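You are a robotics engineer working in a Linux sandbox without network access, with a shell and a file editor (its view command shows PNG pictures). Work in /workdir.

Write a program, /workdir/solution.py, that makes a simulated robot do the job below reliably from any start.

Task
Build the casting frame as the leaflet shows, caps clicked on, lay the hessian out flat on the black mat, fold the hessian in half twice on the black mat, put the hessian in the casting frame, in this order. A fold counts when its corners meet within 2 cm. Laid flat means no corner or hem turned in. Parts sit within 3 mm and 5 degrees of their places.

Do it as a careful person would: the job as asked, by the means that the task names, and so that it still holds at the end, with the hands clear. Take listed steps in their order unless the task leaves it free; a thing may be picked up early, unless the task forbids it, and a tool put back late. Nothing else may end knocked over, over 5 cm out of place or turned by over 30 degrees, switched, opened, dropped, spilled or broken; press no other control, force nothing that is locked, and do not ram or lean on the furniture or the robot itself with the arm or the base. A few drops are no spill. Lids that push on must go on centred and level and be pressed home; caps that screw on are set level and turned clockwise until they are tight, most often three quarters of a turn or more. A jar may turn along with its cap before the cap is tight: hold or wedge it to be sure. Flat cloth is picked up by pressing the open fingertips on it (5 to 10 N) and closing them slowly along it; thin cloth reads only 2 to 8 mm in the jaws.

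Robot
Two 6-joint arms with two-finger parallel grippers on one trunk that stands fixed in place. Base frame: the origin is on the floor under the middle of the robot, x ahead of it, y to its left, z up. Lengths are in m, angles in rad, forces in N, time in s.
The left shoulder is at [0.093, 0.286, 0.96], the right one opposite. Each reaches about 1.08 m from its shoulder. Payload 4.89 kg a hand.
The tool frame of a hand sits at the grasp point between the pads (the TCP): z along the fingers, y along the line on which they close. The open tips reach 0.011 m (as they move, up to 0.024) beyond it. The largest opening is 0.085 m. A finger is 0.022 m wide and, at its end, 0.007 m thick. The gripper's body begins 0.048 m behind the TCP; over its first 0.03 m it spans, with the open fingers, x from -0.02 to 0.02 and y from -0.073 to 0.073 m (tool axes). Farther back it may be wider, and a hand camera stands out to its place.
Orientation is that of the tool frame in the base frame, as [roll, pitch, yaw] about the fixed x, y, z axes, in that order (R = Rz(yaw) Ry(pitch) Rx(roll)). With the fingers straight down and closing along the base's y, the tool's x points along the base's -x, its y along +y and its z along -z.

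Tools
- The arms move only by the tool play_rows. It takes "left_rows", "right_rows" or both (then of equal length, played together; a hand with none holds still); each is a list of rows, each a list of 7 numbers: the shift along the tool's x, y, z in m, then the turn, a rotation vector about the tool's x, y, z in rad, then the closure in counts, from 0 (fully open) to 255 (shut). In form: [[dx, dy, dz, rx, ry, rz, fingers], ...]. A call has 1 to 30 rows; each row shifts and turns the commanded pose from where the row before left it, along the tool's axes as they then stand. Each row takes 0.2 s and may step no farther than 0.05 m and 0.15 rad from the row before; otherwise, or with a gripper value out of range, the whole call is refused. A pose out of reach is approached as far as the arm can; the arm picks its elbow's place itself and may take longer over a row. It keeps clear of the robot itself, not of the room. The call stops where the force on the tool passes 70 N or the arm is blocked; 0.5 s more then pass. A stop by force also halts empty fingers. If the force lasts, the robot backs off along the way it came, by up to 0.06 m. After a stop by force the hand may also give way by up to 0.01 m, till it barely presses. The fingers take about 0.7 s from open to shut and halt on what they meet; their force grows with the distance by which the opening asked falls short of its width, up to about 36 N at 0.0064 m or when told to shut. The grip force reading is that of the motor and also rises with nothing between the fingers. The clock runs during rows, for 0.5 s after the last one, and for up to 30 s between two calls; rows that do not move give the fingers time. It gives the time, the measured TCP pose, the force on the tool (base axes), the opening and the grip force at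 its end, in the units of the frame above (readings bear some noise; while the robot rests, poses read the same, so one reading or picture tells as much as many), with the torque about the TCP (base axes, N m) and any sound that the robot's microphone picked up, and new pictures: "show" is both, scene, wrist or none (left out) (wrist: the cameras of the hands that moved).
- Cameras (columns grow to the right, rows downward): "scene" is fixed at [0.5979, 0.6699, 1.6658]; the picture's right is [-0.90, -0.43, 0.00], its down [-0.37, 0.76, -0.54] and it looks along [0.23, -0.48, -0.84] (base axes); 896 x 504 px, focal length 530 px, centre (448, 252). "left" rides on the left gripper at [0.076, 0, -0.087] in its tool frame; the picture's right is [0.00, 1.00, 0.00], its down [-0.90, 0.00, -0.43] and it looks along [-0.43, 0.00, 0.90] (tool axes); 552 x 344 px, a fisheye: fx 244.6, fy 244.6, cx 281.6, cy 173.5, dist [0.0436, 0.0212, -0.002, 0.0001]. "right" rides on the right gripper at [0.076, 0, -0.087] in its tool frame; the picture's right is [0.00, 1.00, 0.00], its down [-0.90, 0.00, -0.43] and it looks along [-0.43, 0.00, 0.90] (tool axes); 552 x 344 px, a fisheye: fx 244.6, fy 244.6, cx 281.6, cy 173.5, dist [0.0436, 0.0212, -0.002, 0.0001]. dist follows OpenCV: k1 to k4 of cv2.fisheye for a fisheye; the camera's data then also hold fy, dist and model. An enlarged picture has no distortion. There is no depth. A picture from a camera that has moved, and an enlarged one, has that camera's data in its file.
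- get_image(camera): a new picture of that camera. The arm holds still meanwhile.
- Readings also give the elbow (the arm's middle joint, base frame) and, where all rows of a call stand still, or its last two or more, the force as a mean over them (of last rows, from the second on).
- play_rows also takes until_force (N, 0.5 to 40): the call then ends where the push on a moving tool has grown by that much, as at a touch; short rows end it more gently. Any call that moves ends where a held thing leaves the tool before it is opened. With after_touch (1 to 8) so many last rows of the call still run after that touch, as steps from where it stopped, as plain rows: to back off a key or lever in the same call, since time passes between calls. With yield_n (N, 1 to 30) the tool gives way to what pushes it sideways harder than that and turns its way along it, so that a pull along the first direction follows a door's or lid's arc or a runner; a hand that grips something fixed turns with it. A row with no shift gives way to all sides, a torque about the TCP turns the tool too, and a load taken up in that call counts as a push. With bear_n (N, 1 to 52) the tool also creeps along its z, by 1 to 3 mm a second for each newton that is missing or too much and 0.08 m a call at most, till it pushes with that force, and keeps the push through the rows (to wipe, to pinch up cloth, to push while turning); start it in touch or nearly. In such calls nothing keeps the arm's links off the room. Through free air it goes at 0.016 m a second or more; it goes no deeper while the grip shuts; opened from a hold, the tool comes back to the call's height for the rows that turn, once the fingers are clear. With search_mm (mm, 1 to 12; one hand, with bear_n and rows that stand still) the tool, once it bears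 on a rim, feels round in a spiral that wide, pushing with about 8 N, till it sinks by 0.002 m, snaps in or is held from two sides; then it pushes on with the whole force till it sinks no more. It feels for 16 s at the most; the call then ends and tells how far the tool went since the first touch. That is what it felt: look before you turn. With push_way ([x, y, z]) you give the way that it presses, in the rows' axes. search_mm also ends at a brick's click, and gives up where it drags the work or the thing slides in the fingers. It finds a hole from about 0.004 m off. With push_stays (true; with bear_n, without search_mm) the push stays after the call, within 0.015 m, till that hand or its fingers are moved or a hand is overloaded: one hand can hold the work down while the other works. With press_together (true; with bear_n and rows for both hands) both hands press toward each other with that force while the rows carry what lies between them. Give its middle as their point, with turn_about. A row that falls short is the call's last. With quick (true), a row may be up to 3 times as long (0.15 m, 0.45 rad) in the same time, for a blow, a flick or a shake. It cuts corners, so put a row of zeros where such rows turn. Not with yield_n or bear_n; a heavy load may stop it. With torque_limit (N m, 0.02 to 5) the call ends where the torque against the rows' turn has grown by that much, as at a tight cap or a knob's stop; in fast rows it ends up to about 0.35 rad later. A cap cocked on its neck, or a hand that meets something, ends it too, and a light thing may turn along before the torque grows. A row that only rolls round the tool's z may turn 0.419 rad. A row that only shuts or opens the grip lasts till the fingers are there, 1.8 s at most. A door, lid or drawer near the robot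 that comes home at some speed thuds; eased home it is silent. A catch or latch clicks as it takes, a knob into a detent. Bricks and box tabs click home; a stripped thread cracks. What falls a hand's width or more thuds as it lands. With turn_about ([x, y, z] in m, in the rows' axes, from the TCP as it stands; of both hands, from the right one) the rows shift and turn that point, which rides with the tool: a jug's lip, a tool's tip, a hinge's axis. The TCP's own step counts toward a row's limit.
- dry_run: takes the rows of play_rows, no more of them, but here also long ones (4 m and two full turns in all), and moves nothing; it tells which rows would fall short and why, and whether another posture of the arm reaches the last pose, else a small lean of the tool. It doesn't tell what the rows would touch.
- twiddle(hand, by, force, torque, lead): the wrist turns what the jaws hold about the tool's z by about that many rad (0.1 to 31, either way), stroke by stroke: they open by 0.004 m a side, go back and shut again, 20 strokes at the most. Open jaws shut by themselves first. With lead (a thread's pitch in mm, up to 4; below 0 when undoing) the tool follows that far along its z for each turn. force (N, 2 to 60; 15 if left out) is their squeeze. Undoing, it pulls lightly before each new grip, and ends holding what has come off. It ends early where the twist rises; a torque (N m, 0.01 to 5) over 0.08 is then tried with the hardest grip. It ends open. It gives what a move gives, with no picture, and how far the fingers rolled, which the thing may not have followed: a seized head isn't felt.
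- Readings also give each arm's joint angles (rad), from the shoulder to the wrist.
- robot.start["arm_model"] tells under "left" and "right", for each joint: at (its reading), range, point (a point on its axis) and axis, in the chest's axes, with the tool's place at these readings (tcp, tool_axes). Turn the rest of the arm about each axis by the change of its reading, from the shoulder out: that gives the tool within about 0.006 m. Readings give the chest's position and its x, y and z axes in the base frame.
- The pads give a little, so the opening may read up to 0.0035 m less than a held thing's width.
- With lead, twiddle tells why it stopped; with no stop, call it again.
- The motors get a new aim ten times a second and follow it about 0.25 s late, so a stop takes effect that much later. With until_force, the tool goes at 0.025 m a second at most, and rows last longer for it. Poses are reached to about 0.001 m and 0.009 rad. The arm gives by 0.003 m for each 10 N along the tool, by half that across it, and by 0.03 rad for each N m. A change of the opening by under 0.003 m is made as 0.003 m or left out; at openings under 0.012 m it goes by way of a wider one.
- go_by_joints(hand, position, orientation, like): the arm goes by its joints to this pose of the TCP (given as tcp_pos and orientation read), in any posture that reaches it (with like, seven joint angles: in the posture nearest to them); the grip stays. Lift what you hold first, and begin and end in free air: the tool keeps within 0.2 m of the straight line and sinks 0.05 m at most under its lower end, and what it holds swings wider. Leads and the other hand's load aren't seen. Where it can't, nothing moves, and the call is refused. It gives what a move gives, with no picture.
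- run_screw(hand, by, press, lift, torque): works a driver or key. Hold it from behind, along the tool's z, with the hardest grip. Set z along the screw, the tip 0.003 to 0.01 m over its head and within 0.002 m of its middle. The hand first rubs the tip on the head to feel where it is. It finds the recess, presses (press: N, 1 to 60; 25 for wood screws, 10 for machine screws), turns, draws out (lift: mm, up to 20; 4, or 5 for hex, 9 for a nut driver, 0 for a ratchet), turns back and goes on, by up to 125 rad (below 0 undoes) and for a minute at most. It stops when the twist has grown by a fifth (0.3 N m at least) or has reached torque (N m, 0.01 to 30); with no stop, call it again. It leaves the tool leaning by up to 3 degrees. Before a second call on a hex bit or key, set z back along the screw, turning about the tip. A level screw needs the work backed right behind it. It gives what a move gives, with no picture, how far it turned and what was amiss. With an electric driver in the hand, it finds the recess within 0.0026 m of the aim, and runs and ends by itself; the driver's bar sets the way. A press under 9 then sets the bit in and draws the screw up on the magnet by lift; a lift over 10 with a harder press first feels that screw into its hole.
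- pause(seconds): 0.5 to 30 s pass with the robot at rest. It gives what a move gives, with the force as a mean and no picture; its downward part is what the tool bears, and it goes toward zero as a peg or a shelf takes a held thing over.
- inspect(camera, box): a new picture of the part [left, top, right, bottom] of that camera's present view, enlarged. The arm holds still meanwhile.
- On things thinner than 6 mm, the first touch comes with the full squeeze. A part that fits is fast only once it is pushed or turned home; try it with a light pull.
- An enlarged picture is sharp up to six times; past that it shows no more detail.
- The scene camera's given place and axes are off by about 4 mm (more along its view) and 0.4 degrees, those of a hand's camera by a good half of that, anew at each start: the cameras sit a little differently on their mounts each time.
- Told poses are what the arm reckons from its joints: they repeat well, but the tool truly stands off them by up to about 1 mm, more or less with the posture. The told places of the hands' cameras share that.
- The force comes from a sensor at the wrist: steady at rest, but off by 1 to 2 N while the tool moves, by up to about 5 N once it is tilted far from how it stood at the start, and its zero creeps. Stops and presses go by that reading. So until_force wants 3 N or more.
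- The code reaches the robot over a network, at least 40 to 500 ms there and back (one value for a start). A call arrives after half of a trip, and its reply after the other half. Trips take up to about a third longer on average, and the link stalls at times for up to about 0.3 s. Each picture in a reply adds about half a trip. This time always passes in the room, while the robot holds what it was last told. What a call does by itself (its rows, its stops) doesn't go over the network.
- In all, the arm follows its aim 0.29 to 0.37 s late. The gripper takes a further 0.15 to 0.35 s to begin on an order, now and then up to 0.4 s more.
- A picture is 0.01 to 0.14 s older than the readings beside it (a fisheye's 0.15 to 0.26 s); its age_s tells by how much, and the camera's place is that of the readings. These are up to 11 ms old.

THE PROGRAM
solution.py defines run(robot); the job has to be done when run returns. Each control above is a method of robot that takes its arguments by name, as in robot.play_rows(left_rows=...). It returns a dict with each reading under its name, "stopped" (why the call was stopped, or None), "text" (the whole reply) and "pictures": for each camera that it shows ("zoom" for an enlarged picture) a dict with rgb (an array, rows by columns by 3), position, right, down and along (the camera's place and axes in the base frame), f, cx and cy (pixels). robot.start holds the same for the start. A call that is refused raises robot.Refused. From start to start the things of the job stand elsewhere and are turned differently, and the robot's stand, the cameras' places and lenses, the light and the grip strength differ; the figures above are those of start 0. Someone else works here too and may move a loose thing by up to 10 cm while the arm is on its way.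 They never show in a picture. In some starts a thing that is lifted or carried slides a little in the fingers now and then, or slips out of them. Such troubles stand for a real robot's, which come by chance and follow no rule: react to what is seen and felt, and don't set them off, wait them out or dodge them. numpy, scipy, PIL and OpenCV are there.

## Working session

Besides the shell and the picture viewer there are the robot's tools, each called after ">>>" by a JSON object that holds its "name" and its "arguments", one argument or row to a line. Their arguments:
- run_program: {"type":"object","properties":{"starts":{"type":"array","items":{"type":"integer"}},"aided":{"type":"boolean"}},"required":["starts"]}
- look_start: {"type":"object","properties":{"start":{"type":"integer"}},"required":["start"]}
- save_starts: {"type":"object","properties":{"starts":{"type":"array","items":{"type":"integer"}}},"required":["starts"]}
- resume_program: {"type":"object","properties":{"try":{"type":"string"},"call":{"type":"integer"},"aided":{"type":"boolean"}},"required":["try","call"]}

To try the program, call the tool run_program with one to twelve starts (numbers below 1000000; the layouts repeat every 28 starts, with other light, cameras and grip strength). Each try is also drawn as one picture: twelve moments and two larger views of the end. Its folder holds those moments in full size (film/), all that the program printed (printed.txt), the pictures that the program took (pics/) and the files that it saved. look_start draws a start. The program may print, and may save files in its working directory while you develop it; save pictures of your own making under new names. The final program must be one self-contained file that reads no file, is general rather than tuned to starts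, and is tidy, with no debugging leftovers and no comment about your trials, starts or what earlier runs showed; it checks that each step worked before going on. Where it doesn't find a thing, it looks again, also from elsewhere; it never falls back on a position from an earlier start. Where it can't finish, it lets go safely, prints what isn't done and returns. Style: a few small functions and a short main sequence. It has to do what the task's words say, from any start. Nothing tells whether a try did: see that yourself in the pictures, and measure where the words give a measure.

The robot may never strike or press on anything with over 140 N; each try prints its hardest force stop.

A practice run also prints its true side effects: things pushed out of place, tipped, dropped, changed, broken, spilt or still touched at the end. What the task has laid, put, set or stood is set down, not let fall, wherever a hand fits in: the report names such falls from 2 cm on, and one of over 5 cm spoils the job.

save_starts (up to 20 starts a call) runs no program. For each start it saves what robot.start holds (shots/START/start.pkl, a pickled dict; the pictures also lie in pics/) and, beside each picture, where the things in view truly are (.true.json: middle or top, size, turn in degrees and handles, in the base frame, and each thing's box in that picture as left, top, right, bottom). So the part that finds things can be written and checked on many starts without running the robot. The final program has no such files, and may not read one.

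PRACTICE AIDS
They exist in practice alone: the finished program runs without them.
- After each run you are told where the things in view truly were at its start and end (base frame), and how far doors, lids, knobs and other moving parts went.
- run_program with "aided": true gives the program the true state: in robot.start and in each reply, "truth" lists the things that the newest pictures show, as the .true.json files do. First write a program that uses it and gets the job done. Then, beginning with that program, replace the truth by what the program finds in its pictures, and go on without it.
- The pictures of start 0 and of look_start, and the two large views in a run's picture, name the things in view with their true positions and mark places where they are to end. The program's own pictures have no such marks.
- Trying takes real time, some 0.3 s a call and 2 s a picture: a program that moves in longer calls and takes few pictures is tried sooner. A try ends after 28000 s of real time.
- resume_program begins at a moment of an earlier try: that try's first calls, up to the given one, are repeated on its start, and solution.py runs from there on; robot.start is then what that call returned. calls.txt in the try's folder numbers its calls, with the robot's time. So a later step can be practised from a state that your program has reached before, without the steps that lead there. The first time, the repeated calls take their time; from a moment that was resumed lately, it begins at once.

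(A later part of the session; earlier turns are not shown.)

View /workdir/v/a.jpg

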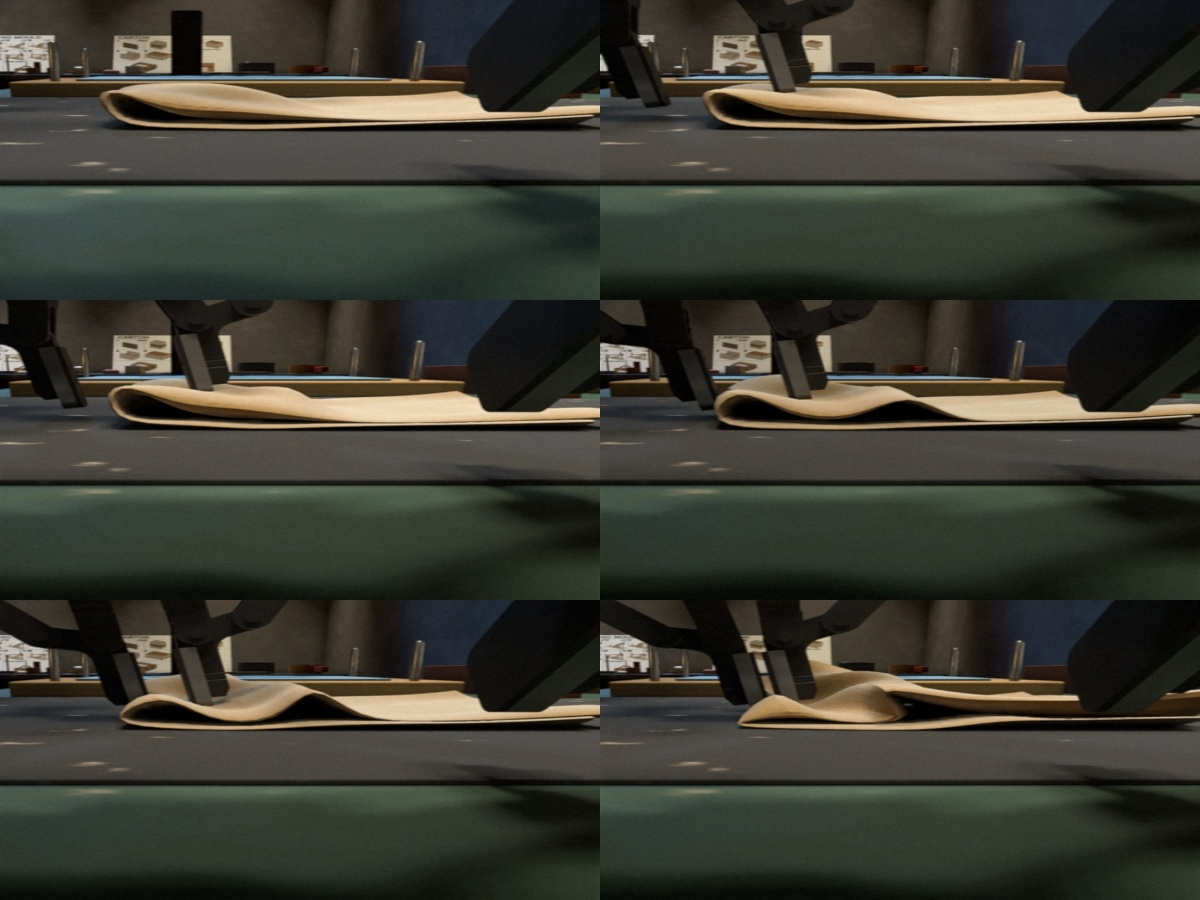

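```bash
cd /workdir; wc -l src/*.py; cat src/e_cloth.py
```

```text
  250 src/a_base.py
  172 src/b_see.py
  431 src/c_frame.py
   91 src/d_see_cloth.py
  430 src/e_cloth.py
   40 src/f_main.py
 1414 total


# ---------------------------------------------------------------- handling the hessian

MAT_LOOKOUTS = [pose((0.70, 0.0), 1.02), pose((0.66, 0.1), 1.1), pose((0.66, -0.1), 1.1), pose((0.84, 0.0), 1.1)]
Grip = namedtuple('Grip', 'inside outside tilt force draw')     # draw: a first stroke inward that stands a fold up
Corner = namedtuple('Corner', 'tip inward along doubt')         # along: its place on the outline
CORNER_GRIPS = [Grip(0.040, 0.004, 2, 8, 0), Grip(0.044, -0.006, 0, 8, 0)]
FOLD_GRIP = Grip(0.021, 0.014, 10, 5, 0.006)
# The way of the fold that draws the packet, from the table's edge and along it, and how far the trailing packet has turned
TRAIL = ((0.045, 0, 0), (0.025, 0.03, 15), (0.02, 0.07, 36), (0.023, 0.11, 55), (0.031, 0.15, 72), (0.041, 0.195, 85))
PACKET_TOP = 0.006      # height of the twice folded hessian's open end
INLAY_GLOW = (-0.1, 0.13, 0)    # what the blue inlay adds to the shades of cloth that lies on it
RIGHTWARD = 0.035       # the hessian is laid this far right of the mat's middle, where both hands reach it upright


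def find_mat(rig, table):
    """Finds the black mat, and on it the colour cast of each hand's camera."""
    def see(picture):
        mat = see_mat(picture, table + MAT[2])
        return [] if mat is None else (mat, colour_cast(picture, mat))
    for hand, other in ((rig.right, rig.left), (rig.left, rig.right)):
        park(other)
        mat, hand.cast = search(hand, see, 'black mat', MAT_LOOKOUTS)
    return mat


def see_on_mat(picture, mat):
    outline = see_hessian(picture, (mat.edge - 0.08, mat.y - 0.24), (mat.near + 0.38, mat.y + 0.195), mat.z + 0.001)
    return [] if outline is None else outline


def survey(rig, mat, middle=None, height=0.3):
    """The hessian's outline, seen from right above it."""
    def see(picture):
        return see_on_mat(picture, mat)
    middle = np.array((mat.near + MAT[0] / 2, mat.y)) if middle is None else middle
    rise(rig.left, mat.z + 0.13)
    park(rig.right)
    for _ in range(3):
        rig.left.go((camera_over(np.r_[middle, mat.z], mat.z + height, 0), OPEN), still=2)
        outline = see(rig.left.look(150, 150))
        if not len(outline):
            outline = search(rig.left, see, 'hessian', MAT_LOOKOUTS)
        before, middle = middle, (outline.min(0) + outline.max(0)) / 2
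        if apart(before, middle) < 0.04:
            break
    note('survey', middle, [(t['own_corners'], t['lies_open'], t['top_z']) for t in truth('hessian')])
    return outline


def holds_cloth(*hands):
    return all(hand.width > 0.0008 for hand in hands)


def carry(rig, *legs, step=0.015, still=1):
    """Moves hands that hold the hessian; raises Slipped if one loses it."""
    if not rig.move(*legs, step=step, still=still) or not holds_cloth(*legs[0]):
        raise Slipped


def touch(rig, spots, opening):
    """Sets the fingertips down on the cloth at {hand: pose}."""
    if not rig.move({hand: (shifted(at, (0, 0, 0.065)), opening) for hand, at in spots.items()},
                    {hand: shifted(at, (0, 0, 0.025)) for hand, at in spots.items()}, still=1):
        raise Slipped
    for hand, at in spots.items():
        hand.feel(shifted(at, (0, 0, -0.016)))


def pinch(rig, hands, force, drift=(0, 0)):
    """Presses the open fingertips on the cloth and closes them along it; tells whether they hold it."""
    goals = {hand: hand.pose[:2] + drift for hand in hands}
    for _ in range(3):
        if rig.move({hand: (np.r_[goal, hand.pose[2:]], 0) for hand, goal in goals.items()}, jaw=0.003, still=2, bear_n=force):
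            break
        for hand in hands:
            hand.opening = hand.width
    rig.move({hand: (shifted(hand.pose, (0, 0, 0.004)), 0) for hand in hands}, still=1)
    note('pinch', *hands)
    return holds_cloth(*hands)


def pinch_edge(hand, mat, point, inward, yaw, grip):
    """Pinches at an edge: one finger stands inside it and the other sweeps in toward it."""
    way, opening = heading(inward), grip.inside + grip.outside
    at = pose(point + way * (grip.inside - opening / 2), mat.z + 0.001, yaw, grip.tilt * way)
    touch(hand.rig, {hand: backed(at, TIP)}, opening)
    if grip.draw:
        hand.go(shifted(hand.pose, grip.draw * way), step=0.002, still=1, bear_n=grip.force)
    return pinch(hand.rig, [hand], grip.force, way * opening / 2)


def flat_corners(rig, mat, outline):
    """The outline's corners; a second view tells how far each stands off the mat, as the tip of a fold does."""
    rig.left.go(shifted(rig.left.pose, (-0.07, 0.07)), still=2)
    other = see_on_mat(rig.left.look(172, 172), mat)
    other = other if len(other) else outline
    def raised(i):
        return apart(np.roll(outline, 20 - i, 0)[:40, None], other).min(1).max()
    corners = [Corner(outline[i], inward, i / 1000, raised(i) + 0.0002 * max(0, abs(angle - 92) - 12))
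               for i, inward, angle in sharp_corners(outline) if outline[i, 0] > mat.edge + 0.005]
    return sorted(corners, key=lambda corner: corner.doubt)


def hem_ends(corners, outline, held):
    """The two corners, for the left and the right hand, that are likeliest the ends of one hem; or None.

    Corners that last hung free are truer than those at the places where the hessian was held.
    """
    def doubt(pair):
        arcs = np.array([1, -1]) * (pair[1].along - pair[0].along) % (len(outline) / 1000)
        return np.abs(arcs - HESSIAN.mean()).min() + sum(
            8 * end.doubt + 0.12 * any(apart(end.tip, place) < 0.08 for place in held) for end in pair)
    pairs = [(left, right) for left, right in itertools.permutations(corners, 2)
             if apart(left.tip, right.tip) > 0.18 and left.tip[1] > right.tip[1] + 0.07]
    note('pairs', [(p[0].tip.round(2), p[1].tip.round(2), round(doubt(p), 3)) for p in sorted(pairs, key=doubt)[:3]])
    return min(pairs, key=doubt, default=None)


def take_corner(hand, mat, corner, turn):
    """Pinches a corner so that the wrist can then make a turn; gives the yaw after it."""
    yaw = nearest(corner.inward - 90, np.clip(-70 * hand.side - turn / 2, -60, 55))
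    if hand.go(pose(corner.tip + (0, 0.08 * hand.side), mat.z + 0.14, yaw), pose(corner.tip, mat.z + 0.12, yaw)):
        for grip in (CORNER_GRIPS * 2)[hand.side > 0:]:
            if pinch_edge(hand, mat, corner.tip, corner.inward, yaw, grip):
                return yaw + turn
            hand.grip(0.03)
    raise Slipped


def smooth_off(rig, outward):
    """Sets the held corners down and strokes them out as the jaws open; outward is {hand: direction}."""
    for hand in outward:
        hand.feel(shifted(hand.pose, (0, 0, -0.02)))
    rig.move({hand: (shifted(hand.pose, 0.022 * way), 0.044) for hand, way in outward.items()}, jaw=0.003, bear_n=5, still=1)
    rig.move(*[{hand: shifted(hand.pose, (*out * way, up)) for hand, way in outward.items()}
               for out, up in ((0, 0.008), (0.035, 0.008), (0.035, 0.05))], step=0.012)


def shake_out(hand, mat, yaw):
    """Lifts the hessian in one hand and lays it down along the mat, which brings out its corners."""
    def held(y, z):
        return {hand: pose((mat.near + 0.15, mat.y + y * hand.side), mat.z + z, yaw)}
    carry(hand.rig, {hand: shifted(hand.pose, (0, 0, max(0, mat.z + 0.22 - hand.pose[2])))}, held(-0.15, 0.42), step=0.025, still=4)
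    carry(hand.rig, *[held(*at) for at in ((-0.14, 0.37), (-0.08, 0.33), (0, 0.25), (0.07, 0.16), (0.11, 0.08), (0.125, 0.033))])
    smooth_off(hand.rig, {hand: heading(90 * hand.side)})


def let_go(rig, mat):
    """Lays down on the mat whatever cloth a hand still holds aloft, and takes the hands away."""
    hands = sorted((rig.left, rig.right), key=holds_cloth, reverse=True)
    aloft = [hand for hand in hands if hand.opening < 0.003 and holds_cloth(hand) and hand.pose[2] > mat.z + 0.06][:1]
    for hand in hands:
        if hand not in aloft:
            hand.grip(max(hand.width, 0.025))
            park(hand)
    for hand in aloft:
        with suppress(Slipped):
            shake_out(hand, mat, hand.pose[3])
        park(hand)


def spread(rig, mat, left, right, middle):
    """Lifts the hessian by two corners, draws their hem taut and lays it down, the same face up; gives where it was held."""
    hem = bearing(right.tip - left.tip)
    away = np.sign((middle - left.tip) @ heading(hem + 90))
    inward = {hand: -hand.side * (90 - 45 * away) for hand in (rig.right, rig.left)}
    yaws = {hand: take_corner(hand, mat, corner, nearest(inward[hand] - corner.inward, -90 - hem, 360))
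            for hand, corner in ((rig.right, right), (rig.left, left))}
    def held(x, z, span):
        return {hand: pose((mat.near + 0.148 + away * x, mat.y - RIGHTWARD + hand.side * span / 2), mat.z + z, yaw)
                for hand, yaw in yaws.items()}
    high = held(0, 0.33, 0.18)
    carry(rig, {hand: np.r_[((2 * hand.pose + at) / 3)[:2], mat.z + 0.18, ((hand.pose + at) / 2)[3:]] for hand, at in high.items()},
          high, step=0.025)
    rig.move(held(0, 0.33, 0.34), step=0.003, until_force=4.5)
    span = apart(rig.left.pose, rig.right.pose) - 0.006
    note('taut', span, *yaws)
    carry(rig, held(0.192, 0.29, span), step=0.02, still=4)
    carry(rig, *[held(x, z, span) for x, z in ((0.187, 0.26), (0.127, 0.238), (0.067, 0.208), (0, 0.163), (-0.058, 0.113),
                                               (-0.088, 0.068), (-0.098, 0.033))], step=0.014)
    smooth_off(rig, {hand: -heading(way) for hand, way in inward.items()})
    return list(held(-0.11, 0, span + 0.02).values())


def tug(rig, mat, corners, shifts):
    """Presses on corners and draws them along the mat; shifts is {hand: (corner's index, shift)}."""
    inward = {hand: unit(corners.mean(0) - corners[i]) for hand, (i, _) in shifts.items()}
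    spots = {hand: pose(corners[i] + 0.025 * inward[hand], mat.z + TIP, -90 * hand.side) for hand, (i, _) in shifts.items()}
    rig.move({hand: (shifted(at, (0, 0.03 * hand.side, 0.1)), 0) for hand, at in spots.items()},
             {hand: shifted(at, (0, 0, 0.006)) for hand, at in spots.items()}, still=1)
    rig.move(dict.fromkeys(spots), still=6, bear_n=5)
    note('press', *spots)
    rig.move({hand: shifted(hand.pose, by) for hand, (_, by) in shifts.items()}, step=0.003, bear_n=5, still=2)
    note('drawn', *spots)
    rig.move({hand: shifted(hand.pose, (0, 0, 0.05)) for hand in spots})


def square_up(rig, mat, outline):
    """Draws the nearly flat hessian smooth toward the robot, then tugs it till its diagonals are alike."""
    corners = quadrangle(outline)
    tug(rig, mat, corners, {hand: (i, (min(mat.near + 0.008 - corners[i, 0], -0.004), 0.002 * hand.side))
                            for i, hand in enumerate((rig.left, rig.right))})
    for left in range(3, -1, -1):
        outline = survey(rig, mat)
        corners = quadrangle(outline)
        ways = [unit(corners[i] - corners[i - 2]) for i in (0, 3)]
        skew = np.ptp(outline @ ways[1]) - np.ptp(outline @ ways[0]) + 0.002
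        note('skew', skew, diag_truth())
        if abs(skew) < 0.005 or not left or not is_oblong(outline, HESSIAN, 0.02, 0.02):
            return outline
        shift = (0.003 + abs(skew) / 2) * ways[int(skew < 0)]
        tug(rig, mat, corners, {rig.left: (0 if skew > 0 else 3, shift), rig.right: (2 if skew > 0 else 1, -shift)})


def lay_out(rig, mat):
    """Lays the hessian out flat on the mat; gives its corners."""
    held = []
    for _ in range(4 * TRIES):
        outline = survey(rig, mat)
        if is_oblong(outline, HESSIAN, 0.03, 0.03):
            outline = square_up(rig, mat, outline)
            if is_oblong(outline, HESSIAN, 0.01, 0.01):
                return quadrangle(outline)
        corners = flat_corners(rig, mat, outline)
        ends, held = hem_ends(corners, outline, held), []
        note('corners', [(c.tip.round(3), round(c.doubt, 4)) for c in corners]); gp('lay')
        park(rig.left)
        try:
            if ends:
                held = spread(rig, mat, *ends, outline.mean(0))
            elif corners:
                hand = rig.left if corners[0].tip[1] > mat.y else rig.right
                shake_out(hand, mat, take_corner(hand, mat, corners[0], nearest(-90 * hand.side - corners[0].inward, 0, 360)))
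        except Slipped:
            note('SLIPPED lay')
            let_go(rig, mat)
    raise Stuck('the hessian would not lie flat')


def fold_lengthwise(rig, mat, corners):
    """Lifts the hessian by its middle line and lays it down doubled, its near end a little over the table's edge."""
    near, far = corners[:2].mean(0), corners[2:].mean(0)
    yaw, hands = bearing(far - near), (rig.left, rig.right)
    spots = {hand: pose(end + 0.028 * hand.side * heading(yaw), mat.z + TIP, yaw) for hand, end in zip(hands, (near, far))}
    rig.left.go(shifted(spots[rig.left], (-0.03, 0.06, 0.12)))
    rig.right.go(shifted(spots[rig.right], (-0.03, -0.12, 0.12)))
    for _ in range(3):
        touch(rig, spots, 0.05)
        pinch(rig, list(spots), 8)
        spots = {hand: at for hand, at in spots.items() if not holds_cloth(hand)}
        if not spots:
            break
    else:
        raise Slipped
    span, y = apart(rig.left.pose, rig.right.pose), mat.y - 0.08
    def held(x, dy, z, lean=0):
        return {hand: pose((x + span * (hand is rig.right), y + dy), mat.z + z, 0, (0, lean)) for hand in hands}
    x, x_edge = mat.near + 0.04, mat.edge + 0.001
    carry(rig, {hand: shifted(hand.pose, (0, 0, 0.12)) for hand in hands}, held(x, 0.14, 0.153), still=2)
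    carry(rig, held(x, 0.13, 0.133), held(x, 0.08, 0.093, 10), held(x, 0.03, 0.055, 25), held(x, 0.01, 0.033, 35), held(x, 0, 0.031, 35))
    carry(rig, held(x_edge, 0, 0.031, 35), step=0.012)
    rig.move({hand: (None, 0.025) for hand in hands}, still=2)
    rig.move(held(x_edge, -0.03, 0.058, 35), held(x_edge, -0.03, 0.12))
    size = extent(corners) * (1, 0.5)
    outline = survey(rig, mat, np.array((mat.edge + 0.11, y + 0.08)), 0.26)
    if not is_oblong(outline, size, 0.012, 0.03):
        raise Slipped
    return quadrangle(outline)


def in_a_row(hands, middle, z, span, lean, turn=0):
    """Poses with the fingertips of one or both hands on a line across, leaning away from the robot; two wrists are splayed."""
    poses = {}
    for hand in hands:
        yaw, out = -90 * hand.side, hand.side * (len(hands) - 1)
        tool = Rotation.from_euler('xyz', (-12 * out, -lean, turn), degrees=True).as_matrix() @ axes(pose((0, 0), 0, yaw))
        poses[hand] = pose_with((middle[0], middle[1] + out * span / 2, z) - TIP * tool[:, 2], tool, yaw)
    return poses


def take_by_faces(rig, mat, hands, y, span, lean, turn=0):
    """Closes the jaws on cloth that overhangs the table's edge, one finger under and one over it; gives where."""
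    for clearance in (0.008, 0.012):
        place = np.array((mat.edge - clearance - 0.014 * abs(heading(turn)[1]), y))
        around = in_a_row(hands, place + (0.007 + 0.03 * heading(lean)[0], 0), mat.z - 0.003, span, lean, turn)
        behind = {hand: backed(at, 0.055) for hand, at in around.items()}
        above = {hand: (at, 0.06) for hand, at in in_a_row(hands, place - (0.06, 0), mat.z + 0.13, span + 0.1, 40).items()}
        if rig.move(above, behind, still=1) and rig.move(around, step=0.015, still=1):
            rig.move({hand: (at, 0.002) for hand, at in in_a_row(hands, place, mat.z + 0.001, span, lean, turn).items()},
                     dict.fromkeys(hands, (None, 0)), jaw=0.006, still=2)
            note('faces', *hands)
            if all(0.0008 < hand.width < 0.009 for hand in hands):
                return place
        rig.move(dict.fromkeys(hands, (None, 0.06)), still=2)
        rig.move(behind, above, step=0.02)
    raise Slipped


def even_up(hand, mat, end, way, slack):
    """Draws the packet's upper half along a bearing till it ends where the lower half does.

    Seen low from behind, the upper half's end stands out even where it falls short.
    """
    for _ in range(4):
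        hand.go((camera_over(np.r_[end, mat.z], mat.z + 0.09, way, -40), OPEN), still=2)
        outline = see_hessian(hand.look(), end - 0.09, end + 0.09, mat.z + PACKET_TOP)
        if outline is None:
            break
        along, across = ((outline - end) @ spin(way)[:2, :2]).T
        excess = np.median(along[(np.abs(across) < 0.045) & (along > -0.06)])
        note('excess', excess); gp('even')
        if abs(excess) < slack:
            return
        touch(hand.rig, {hand: pose(end - 0.045 * heading(way), mat.z + 0.02, way)}, 0.055)
        hand.go(shifted(hand.pose, -excess * heading(way)), step=0.003, still=1, bear_n=4)
        rise(hand, mat.z + 0.07)
    raise Slipped


def see_packet(rig, mat, middle, size):
    """The corners of the twice folded hessian."""
    outline = survey(rig, mat, middle, 0.19)
    if not is_oblong(outline, size, 0.015, 0.02):
        raise Slipped
    return quadrangle(outline)


def fold_across(rig, mat, corners, length):
    """Takes the strip's overhanging end and lays it over onto the far end; gives the packet's corners."""
    far, span, hands = corners[2:].mean(0), extent(corners)[1] - 0.036, (rig.left, rig.right)
    start = take_by_faces(rig, mat, hands, corners[:2, 1].mean(), span, 68)
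    end = far - (start[0] - far[0] + length + 0.020, -0.012)
    carry(rig, *[in_a_row(hands, start + part * (end - start), mat.z + z, span, lean) for part, z, lean in
                 ((0.07, 0.031, 62), (0.25, 0.066, 45), (0.5, 0.086, 20), (0.75, 0.071, -5), (0.92, 0.046, -15), (1, 0.025, -18))],
          step=0.012)
    rig.move({hand: (shifted(hand.pose, (0.008, 0)), 0.016) for hand in hands}, still=2)
    rig.move({hand: shifted(hand.pose, (0.03, 0, -0.008)) for hand in hands}, step=0.006, still=1)
    rig.move(in_a_row(hands, far, mat.z + 0.1, span + 0.06, 0))
    park(rig.right)
    even_up(rig.left, mat, far + (0.0035, 0), 0, 0.003)
    return see_packet(rig, mat, far - (0.065, 0), extent(corners) * (0.5, 1))


def press_fold(hand, mat, corners):
    """Presses the packet's last fold flat with the open fingertips."""
    along = corners[0] - corners[1]
    at = pose(corners[0] - 0.055 * unit(along) + 0.018 * heading(bearing(along) - 90), mat.z + 0.02, bearing(along) - 90)
    hand.go((shifted(at, (0, 0, 0.06)), OPEN), shifted(at, (0, 0, 0.03)))
    hand.go(at, step=0.008, still=1)
    hand.go(None, still=6, bear_n=12)
    note('pressed', hand)
    rise(hand, mat.z + 0.09)


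def take_fold(rig, mat, corners):
    """Pinches all four layers of the packet at the middle of its last fold."""
    hand = rig.left
    for _ in range(3):
        corners = see_packet(rig, mat, corners.mean(0), extent(corners))
        fold, inward = corners[:2].mean(0), bearing(corners[0] - corners[1]) - 90
        hand.go(pose(fold, mat.z + 0.14, inward - 90))
        if pinch_edge(hand, mat, fold, inward, inward - 90, FOLD_GRIP) and hand.width > 0.0035:
            return
        hand.grip(0.025)
    raise Slipped


def slide_to_edge(rig, mat, corners):
    """Draws the packet by its last fold round a quarter turn, till its hems overhang the table's edge; gives its corners."""
    hand = rig.left
    take_fold(rig, mat, corners)
    G(rig, 'pinched')
    start = hand.pose
    carry(rig, *[{hand: pose((mat.edge + x, start[1] - y), start[2], turn - 90)} for x, y, turn in TRAIL], step=0.012)
    G(rig, 'dragged')
    hand.go((shifted(hand.pose, (0, -0.006)), 0.02), still=2)
    hand.go(shifted(hand.pose, (0, -0.004, 0.05)), step=0.015)
    dragged = quadrangle(survey(rig, mat, hand.pose[:2] + (0, 0.05), 0.19))
    gp('released')
    park(hand)
    even_up(rig.right, mat, dragged[[0, 3]].mean(0), bearing(dragged[0] - dragged[1]), 0.008)
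    return see_packet(rig, mat, dragged.mean(0), extent(corners))


def see_in_frame(hand, frame):
    """The outline of what hessian lies between the fences, or None."""
    floor = frame.table + INLAY_TOP
    hand.go((camera_over(np.r_[frame.centre, floor], floor + 0.185, 0), OPEN), still=2)
    picture = hand.look(130, 130)
    return see_hessian({**picture, 'cast': hand.cast + INLAY_GLOW}, frame.centre - INLAY, frame.centre + INLAY, floor + 0.005)


def fetch_back(rig, mat, frame):
    """Brings the hessian back onto the mat if it lies in the frame."""
    hand = rig.left
    for _ in range(TRIES):
        outline = see_in_frame(hand, frame)
        if outline is None:
            return
        spot = np.clip(outline.mean(0), frame.centre - INLAY + 0.04, frame.centre + INLAY - 0.04)
        with suppress(Slipped):
            touch(rig, {hand: pose(spot, frame.table + INLAY_TOP + 0.005 + TIP, -90)}, 0.05)
            if pinch(rig, [hand], 8):
                carry(rig, {hand: shifted(hand.pose, (0, 0, 0.3))})
        let_go(rig, mat)


def put_in_frame(rig, mat, corners, frame):
    """Takes the packet by its overhanging hems and lays it in the frame."""
    hand = rig.left
    near, far = corners[:2].mean(0), corners[2:].mean(0)
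    turn = np.clip(bearing(far - near), -20, 20)
    start = take_by_faces(rig, mat, [hand], near[1] + 0.016 + (mat.edge - 0.008 - near[0]) * np.tan(np.radians(turn)), 0, 85, turn)
    G(rig, 'gripped')
    carry(rig, *[in_a_row([hand], start + x * heading(turn), mat.z + z, 0, lean, turn)
                 for x, z, lean in ((0.008, 0.035, 62), (0.043, 0.095, 25), (0.078, 0.15, 0), (0.09, 0.21, 0))])
    def held(x, height, lean=0):
        return in_a_row([hand], on_frame(frame, x, 0.014, 0), frame.table + INLAY_TOP + height, 0, lean)
    carry(rig, held(0.078, 0.195), step=0.02, still=4)
    G(rig, 'hang')
    carry(rig, *[held(*at) for at in ((0.078, 0.115), (0.058, 0.1), (0.028, 0.086), (-0.002, 0.064, 8), (-0.024, 0.038, 16), (-0.037, 0.014, 20))],
          step=0.012)
    G(rig, 'down')
    hand.go((shifted(hand.pose, (-0.006, 0)), 0.018), still=2)
    hand.go(shifted(hand.pose, (-0.012, 0, 0.02)), shifted(hand.pose, (-0.02, 0, 0.1)), step=0.012)
    outline = see_in_frame(hand, frame)
    if outline is None or not is_oblong(outline, extent(corners), 0.012, 0.015):
        raise Slipped
```

```bash
cd /workdir; cat src/a_base.py src/f_main.py; cat solution.py; cat x.py xv.py
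```

```text
"""Builds the casting frame, lays the hessian out, folds it twice and puts it in the frame.

A hand's pose is [x, y, z, yaw, lean_x, lean_y]: the TCP in m, then in degrees the turn about the
vertical and how far the fingertips lean toward +x and +y. The jaws close across the yaw's heading.
"""
import itertools
import re
from collections import namedtuple
from contextlib import suppress

import cv2
import numpy as np
from scipy.ndimage import gaussian_filter1d, minimum_filter1d
from scipy.optimize import least_squares
from scipy.spatial.transform import Rotation

OPEN = 0.085                    # widest opening of the jaws
TIP = 0.0235                    # how far the nearly shut fingertips reach beyond the TCP
CAMERA = np.array([0.076, 0, -0.087])
UP = np.array([0, 0, 1.0])


class Stuck(Exception):
    """A step of the job could not be done."""


class Unseen(Stuck):
    """A thing was not found from any side."""


class Slipped(Exception):
    """A move with the hessian went wrong; it has to be laid out anew."""


# ---------------------------------------------------------------- geometry

def unit(vector):
    return np.asarray(vector, float) / np.linalg.norm(vector)


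def heading(degrees):
    return np.array([np.cos(np.radians(degrees)), np.sin(np.radians(degrees))])


def bearing(vector):
    return np.degrees(np.arctan2(vector[1], vector[0]))


def nearest(angle, to, period=180):
    """The angle, give or take whole periods, that lies nearest to another."""
    return to + (angle - to + period / 2) % period - period / 2


def apart(a, b):
    """Level distance between points."""
    return np.linalg.norm(np.asarray(a)[..., :2] - np.asarray(b)[..., :2], axis=-1)


def spin(yaw):
    return Rotation.from_euler('z', yaw, degrees=True).as_matrix()


def pose(xy, z, yaw=0, lean=(0, 0)):
    return np.array([xy[0], xy[1], z, yaw, *lean], float)


def axes(at):
    """The tool's x, y and z at a pose, as columns."""
    lean = Rotation.from_rotvec([at[5], -at[4], 0], degrees=True).as_matrix()
    return lean @ spin(at[3]) @ np.diag([-1.0, 1, -1])


def pose_with(position, tool, yaw):
    """The pose that has these axes, its yaw nearest to the one given."""
    lean = heading(bearing(tool[:, 2])) * np.degrees(np.arccos(np.clip(-tool[2, 2], -1, 1)))
    return np.array([*position, nearest(-bearing(axes([0, 0, 0, 0, *lean]).T @ tool[:, 0]), yaw, 360), *lean])


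def shifted(at, by):
    at = np.array(at, float)
    at[:len(by)] += by
    return at


def backed(at, distance):
    return shifted(at, -distance * axes(at)[:, 2])


# ---------------------------------------------------------------- arms

class Hand:
    def __init__(self, rig, name):
        self.rig, self.name = rig, name
        self.side = 1 if name == 'left' else -1
        self.root = np.array([0.06, 0.42 * self.side, 0.96])
        self.opening = self.width if self.read('gripper_force') < 5 else 0.0
        self.mount_error, self.cast = np.zeros(6), np.zeros(3)

    def read(self, name):
        return self.rig.state[f'{self.name}_{name}']

    @property
    def width(self):
        return self.read('grip_width')

    @property
    def load(self):
        return np.r_[self.read('force'), self.read('ft_torque')]

    @property
    def pose(self):
        tool = Rotation.from_euler('xyz', self.read('orientation')).as_matrix()
        joints = np.degrees(self.read('joint angles'))
        return pose_with(self.read('tcp_pos'), tool, (joints[6] - joints[0]) * self.side)

    def holds(self, width):
        return self.opening < 0.003 and abs(self.width - width) < 0.004

    def slack(self, at):
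        """How much farther the arm could stretch at a pose."""
        fingers = axes(at)[:, 2]
        wrist = at[:3] - 0.242 * fingers - self.root
        swing = bearing(wrist) + self.side * np.degrees(np.arcsin(0.134 / np.hypot(*wrist[:2])))
        forearm = wrist - 0.1 * unit(np.cross(fingers, [*heading(swing + 90), 0]))
        return 0.817 - np.hypot(forearm[:2] @ heading(swing), forearm[2])

    def reachable(self, at, margin=0.008):
        """The pose, leaning outward as far as the arm needs."""
        at = np.array(at, float)
        while self.slack(at) < margin and np.hypot(*at[4:]) < 65:
            at[4:] += 0.5 * unit((at[:3] - self.root)[:2])
        return at

    def go(self, *goals, **options):
        return self.rig.move(*[{self: goal} for goal in goals], **options)

    def shift(self, *by, **options):
        return self.go(shifted(self.pose, by), **options)

    def settle(self, at):
        """Goes to a pose and takes out what is left of the arm's error."""
        for _ in range(4):
            self.go(at, still=1)
            error = np.abs(self.pose - at)
            if error[:3].max() < 0.0003 and error[3:].max() < 0.12:
                break

    def feel(self, to, force=4):
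        """Moves gently toward a pose; tells whether something was met on the way."""
        return not self.go(to, step=0.005, until_force=force)

    def grip(self, opening, **options):
        self.go((None, opening), still=2, **options)

    def look(self, half=160, row=160):
        """An undistorted picture from the hand's camera."""
        box = [281 - half, row - half, 281 + half, row + half]
        picture = self.rig.robot.inspect(camera=self.name, box=box)['pictures']['zoom']
        return {**remounted(picture, self.mount_error), 'cast': self.cast}


class Rig:
    def __init__(self, robot):
        self.robot, self.state, self.sounds = robot, robot.start, []
        self.left, self.right = Hand(self, 'left'), Hand(self, 'right')

    def move(self, *legs, step=0.04, turn=7.5, jaw=1.0, still=0, **options):
        """Plays legs, each {hand: pose or (pose, opening)}; tells whether they ran to their end."""
        ways = {hand: [np.r_[hand.pose, hand.opening]] for leg in legs for hand in leg}
        for leg in legs:
            changes = {}
            for hand, way in ways.items():
                at, opening = leg[hand] if isinstance(leg.get(hand), tuple) else (leg.get(hand), None)
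                goal = np.r_[way[-1][:6] if at is None else hand.reachable(at),
                             way[-1][6] if opening is None else opening]
                changes[hand] = goal - way[-1]
            count = int(np.ceil(max(max(np.linalg.norm(d[:3]) / step, np.linalg.norm(d[3:6]) / turn,
                                        abs(d[6]) / jaw, 1e-3) for d in changes.values())))
            for hand, way in ways.items():
                between = [way[-1] + changes[hand] * (i + 1) / count for i in range(count)]
                way += [np.r_[hand.reachable(at[:6], 0.004), at[6]] for at in between]
        for way in ways.values():
            way += [way[-1]] * still
        for first in range(0, len(way) - 1, 30):
            parts = {hand: way[first:first + 31] for hand, way in ways.items()}
            self.state = self.robot.play_rows(**{f'{h.name}_rows': rows(part) for h, part in parts.items()}, **options)
            self.sounds += re.findall(r'\w+', str(self.state.get('heard')))
            for hand, part in parts.items():
                hand.opening = part[-1][6]
            if self.state['stopped'] or any('out of reach' in key for key in self.state):
                return False
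        return True


def rows(way):
    return [[*map(float, axes(a).T @ (b - a)[:3]),
             *map(float, Rotation.from_matrix(axes(a).T @ axes(b)).as_rotvec()),
             int(np.clip(round((0.0853 - b[6]) / 0.000334), 0, 255))] for a, b in zip(way, way[1:])]


# ---------------------------------------------------------------- pictures

def camera_axes(picture):
    return np.array([picture['right'], picture['down'], picture['along']]).T


def remounted(picture, error):
    """The picture with its camera shifted and turned by the error of its mount."""
    frame = camera_axes(picture)
    right, down, along = (frame @ Rotation.from_rotvec(error[3:]).as_matrix()).T
    return {**picture, 'position': picture['position'] + frame @ error[:3], 'right': right, 'down': down, 'along': along}


def project(picture, points):
    local = (np.asarray(points, float) - picture['position']) @ camera_axes(picture)
    return local[..., :2] / np.maximum(local[..., 2:], 1e-3) * picture['f'] + (picture['cx'], picture['cy'])


def on_plane(picture, pixels, z):
    """Where the pixels' rays meet a level plane."""
    flat = (np.asarray(pixels, float) - (picture['cx'], picture['cy'])) / picture['f']
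    rays = np.concatenate([flat, np.ones_like(flat[..., :1])], -1) @ camera_axes(picture).T
    return picture['position'] + rays * (z - picture['position'][2]) / rays[..., 2:]


def shades(picture):
    """Per pixel the logarithms of red over green, of blue over green, and of red."""
    red, green, blue = cv2.split(np.log(cv2.GaussianBlur(picture['rgb'].astype(np.float32), (0, 0), 0.9) + 2))
    return np.dstack([red - green, blue - green, red])


def sample(picture, image, points):
    """The image's values at a two-dimensional array of points; NaN outside the picture."""
    pixels = project(picture, points).astype(np.float32)
    return cv2.remap(image, pixels, None, cv2.INTER_LINEAR, borderValue=(np.nan,) * 4)


def plane_grid(centre, half, z, cell):
    steps = np.arange(-half, half + cell / 2, cell)
    return np.dstack([*np.meshgrid(centre[0] + steps, centre[1] + steps, indexing='ij'), np.full((len(steps),) * 2, z)])


def disc(diameter):
    return cv2.getStructuringElement(cv2.MORPH_ELLIPSE, (diameter, diameter))


def blobs(mask, least=30):
    """The outlines of a mask's patches, largest first."""
    outlines = cv2.findContours(np.uint8(mask), cv2.RETR_EXTERNAL, cv2.CHAIN_APPROX_NONE)[0]
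    return [o[:, 0] for o in sorted(outlines, key=cv2.contourArea, reverse=True) if cv2.contourArea(o) > least]


# ---------------------------------------------------------------- the job

def fold_into_frame(rig, mat, frame):
    """Lays the hessian out, folds it twice and puts it in the frame; starts over if it slips."""
    for attempt in range(TRIES):
        try:
            if attempt:
                fetch_back(rig, mat, frame)
            flat = lay_out(rig, mat)
            gp('flat')
            strip = fold_lengthwise(rig, mat, flat)
            gp('fold1')
            packet = fold_across(rig, mat, strip, HESSIAN[np.abs(HESSIAN - extent(flat)[0]).argmin()])
            press_fold(rig.left, mat, packet)
            gp('fold2')
            return put_in_frame(rig, mat, slide_to_edge(rig, mat, packet), frame)
        except Slipped:
            import traceback; note('SLIPPED', traceback.format_exc()[-400:])
            let_go(rig, mat)
    raise Stuck('the hessian kept slipping')


def run(robot):
    rig = rig_for(robot)
    to_do = ['build the casting frame', 'lay out and fold the hessian and put it in the frame']
    try:
        park(rig.right)
        frame = find_frame(rig.left)
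        mat = find_mat(rig, frame.table)
        note('state', save_state(rig, frame, mat))
        build_frame(rig, frame, mat.edge)
        to_do.pop(0)
        fold_into_frame(rig, mat, frame)
        gp('frame')
    except (Stuck, robot.Refused) as trouble:
        print(f'Not done: {"; ".join(to_do)} ({trouble}).')
    park(rig.left)
    park(rig.right)
import sys; sys.path.insert(0,'/workdir')
from xv import *
def run(robot):
    g,L,R,F,mat=resume(robot,'115')
    c=quadrangle(survey(g,mat,np.array((0.775,-0.035)),0.19)); rel(g,'fold2')
    fold, inward = c[:2].mean(0), bearing(c[0] - c[1]) - 90
    L.go(pose(fold, mat.z + 0.14, inward - 90))
    side_view(R,0.735,-0.2)
    def s(t): sv(R); note(t,L)
    s('before')
    grip=FOLD_GRIP; way, opening = heading(inward), grip.inside + grip.outside
    at = pose(fold + way * (grip.inside - opening / 2), mat.z + 0.001, inward-90, grip.tilt * way)
    touch(g, {L: backed(at, TIP)}, opening); s('touch')
    L.go(shifted(L.pose, grip.draw * way), step=0.002, still=1, bear_n=grip.force); s('drawn')
    for o in (0.023,0.014,0):
        L.go((shifted(L.pose,way*(L.opening-o)/2),o),jaw=0.003,still=2,bear_n=grip.force); s('closing')
    L.shift(0,0,0.004); rel(g,'pinched'); park(R); drag(g,mat)
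from dev import *
import glob
def resume(robot,run):
    g=rig_for(robot); st=os.path.basename(os.getcwd())
    f=[f for f in glob.glob(f'/workdir/runs/{run}_*/state.pk')]
    f=f[0] if len(f)==1 else [a for a in f if a.split('/')[-2].split('_')[1]==st.split('_')[-1]][0]
    F,mat,e=pickle.load(open(f,'rb')); pickle.dump((F,mat,e),open('state.pk','wb'))
    g.left.mount_error,g.left.cast,g.right.cast=e if len(e)==3 else (e,np.array((0.04,-0.03,0)),np.array((0.04,-0.03,0)))
    if len(F)==3:
        P=[pickle.load(open(os.path.dirname(f)+'/p00%d.pkl'%i,'rb')) for i in range(2,7)]
        F=(*F,rim_shades(P,np.r_[F[0],F[2]+INLAY_TOP,F[1]]))
    return g,g.left,g.right,Frame(*F),Mat(*mat)
def side_view(R,x=0.735,y=-0.19):
    R.go((pose((0.70,-0.25),0.9,90,(0,40)),OPEN),pose((x,y),0.775,90,(0,50)),still=2)
def sv(R): return R.rig.robot.inspect(camera="right",box=[170,150,330,230])
from x import *
def variant(n):
    f='/workdir/counter.txt'; k=int(open(f).read()); open(f,'w').write(str(k+1)); return k%n
def rel(g,tag):
    g.robot.get_image(camera='scene'); c=np.array(truth('hessian')[0]['own_corners'])*1000; r=np.round(c-c[:2].mean(0)).astype(int)
    gap=max(np.linalg.norm(a-b) for a,b in itertools.combinations(c,2))
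    s=f'{tag} {(r[1]-r[0])[:2].tolist()} {r[3][:2].tolist()}{r[2][:2].tolist()} max{gap:.0f} w{g.left.width*1000:.1f}'.replace(', ',',')
    note('REL',s); print(s); gp(tag)
def src_run():
    return open('/workdir/src_run.txt').read().strip()
def pin(L,mat,c,back=0.028,side=0.025):
    spot=c[3]+back*unit(c[0]-c[3])+side*unit(c[2]-c[3])
    at=backed(pose(spot,mat.z+0.002,-90,(0,-20)),TIP)
    L.go((shifted(at,(0,0.02,0.08)),0),shifted(at,(0,0,0.022)),still=1)
    L.feel(shifted(at,(0,0,-0.01)))
    L.go(None,still=3,bear_n=6,push_stays=True); note('pinned',L)
def drag(g,mat):
    hand=g.left; start=hand.pose
    carry(g, *[{hand: pose((mat.edge + x, start[1] - y), start[2], turn - 90)} for x, y, turn in TRAIL], step=0.012); rel(g,'dragged')
    hand.go((shifted(hand.pose, (0, -0.006)), 0.02), still=2)
    hand.go(shifted(hand.pose, (0, -0.004, 0.05)), step=0.015)
    survey(g, mat, hand.pose[:2] + (0, 0.05), 0.19); rel(g,'released')
```

```bash
cd /workdir; ls runs | tail -12; cat runs/116_start116/log.txt | cut -c1-260; tail -30 runs/116_start116/calls.txt | cut -c1-220; cat runs/116_start116/printed.txt | tail
```

```text
112_start116
113_start116
114_start116
115_start106
115_start111
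115_start112
115_start114
115_start116
115_start117
115_start118
115_start119
116_start116
[3 p1 307s] survey [ 0.7818 -0.0373] [([[0.842, 0.025, 0.744], [0.844, 0.02, 0.743], [0.845, 0.027, 0.755], [0.848, 0.028, 0.749]], 0.26, 0.763)]
[4 p2 307s] REL fold2 [2,-4] [5,6][2,4] max14 w85.0
[4 p2 307s] GAPS fold2 01:5 02:11 03:8 12:13 13:10 23:6 c [[842, 25, 744], [844, 20, 743], [845, 27, 755], [848, 28, 749]] 0.2600 0.7630
[7 p3 312s] before L[ 0.7135 -0.0355  0.8833][-88.2  -0.    0.2] F[0.5, 0.1, 0.6] T[-0.02, 0.08, -0.01] w=0.085
[10 p4 317s] touch L[ 0.7132 -0.0352  0.7764][-88.2  10.    0.2] F[0.2, -0.5, 3.7] T[0.07, 0.03, 0.0] w=0.0351
[12 p5 321s] drawn L[ 0.7187 -0.0349  0.7753][-88.2  10.    0.2] F[0.7, -0.2, 3.7] T[0.04, -0.08, -0.01] w=0.0351
[14 p6 327s] closing L[ 0.7244 -0.0343  0.7742][-88.2   9.6   0.5] F[-0.1, 0.3, 0.9] T[-0.04, 0.0, 0.0] w=0.0226
[16 p7 332s] closing L[ 0.7298 -0.035   0.771 ][-88.2   9.8   0.5] F[0.2, -0.4, 3.2] T[0.0, 0.05, 0.01] w=0.0125
[17 p7 336s]    * {'stopped': 'stopped in row 5 (left hand): the force on the tool passed its limit at 70 N (the readings are from after the stop); the commanded pose is now the measured one'}
[18 p8 337s] closing L[ 0.7307 -0.0342  0.7703][-88.    9.1   0.8] F[1.1, -0.3, 2.3] T[0.0, -0.07, 0.0] w=0.0023
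[20 p9 340s] REL pinched [0,-4] [6,5][-12,11] max21 w2.0
[20 p9 340s] GAPS pinched 01:4 02:18 03:10 12:21 13:12 23:19 c [[846, 24, 744], [846, 20, 743], [834, 33, 755], [852, 27, 752]] 0.2400 0.7760
[24 p10 371s] REL dragged [4,0] [-1,6][-10,-12] max21 w2.0
[24 p10 371s] GAPS dragged 01:4 02:17 03:10 12:20 13:11 23:19 c [[581, -104, 741], [585, -103, 740], [573, -115, 752], [582, -98, 750]] 0.2500 0.7670
[29 p11 378s] survey [ 0.6387 -0.1715] [([[0.581, -0.105, 0.741], [0.585, -0.104, 0.74], [0.573, -0.116, 0.752], [0.581, -0.099, 0.75]], 0.26, 0.765)]
[30 p12 379s] REL released [4,0] [-2,6][-10,-12] max21 w84.6
[30 p12 379s] GAPS released 01:4 02:17 03:10 12:20 13:11 23:18 c [[581, -105, 741], [585, -104, 740], [573, -116, 752], [581, -99, 750]] 0.2600 0.7650
107 231.2 s play_rows
108 232.7 s play_rows
109 232.8 s inspect
110 233.0 s get_image
111 236.2 s play_rows
112 240.1 s play_rows
113 240.1 s inspect
114 242.3 s play_rows
115 244.1 s play_rows
116 244.2 s inspect
117 245.8 s play_rows
118 245.8 s inspect
119 248.0 s play_rows
120 248.1 s inspect
121 249.8 s play_rows
122 249.9 s inspect
123 251.4 s play_rows
124 251.4 s inspect
125 252.4 s play_rows
126 252.5 s get_image
127 253.9 s play_rows
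128 257.6 s play_rows
129 264.3 s play_rows
130 264.4 s get_image
131 265.7 s play_rows
132 267.2 s play_rows
133 268.3 s play_rows
134 269.8 s play_rows
135 269.9 s inspect
136 270.1 s get_image
fold2 [2,-4] [5,6][2,4] max14 w85.0
pinched [0,-4] [6,5][-12,11] max21 w2.0
dragged [4,0] [-1,6][-10,-12] max21 w2.0
released [4,0] [-2,6][-10,-12] max21 w84.6
```

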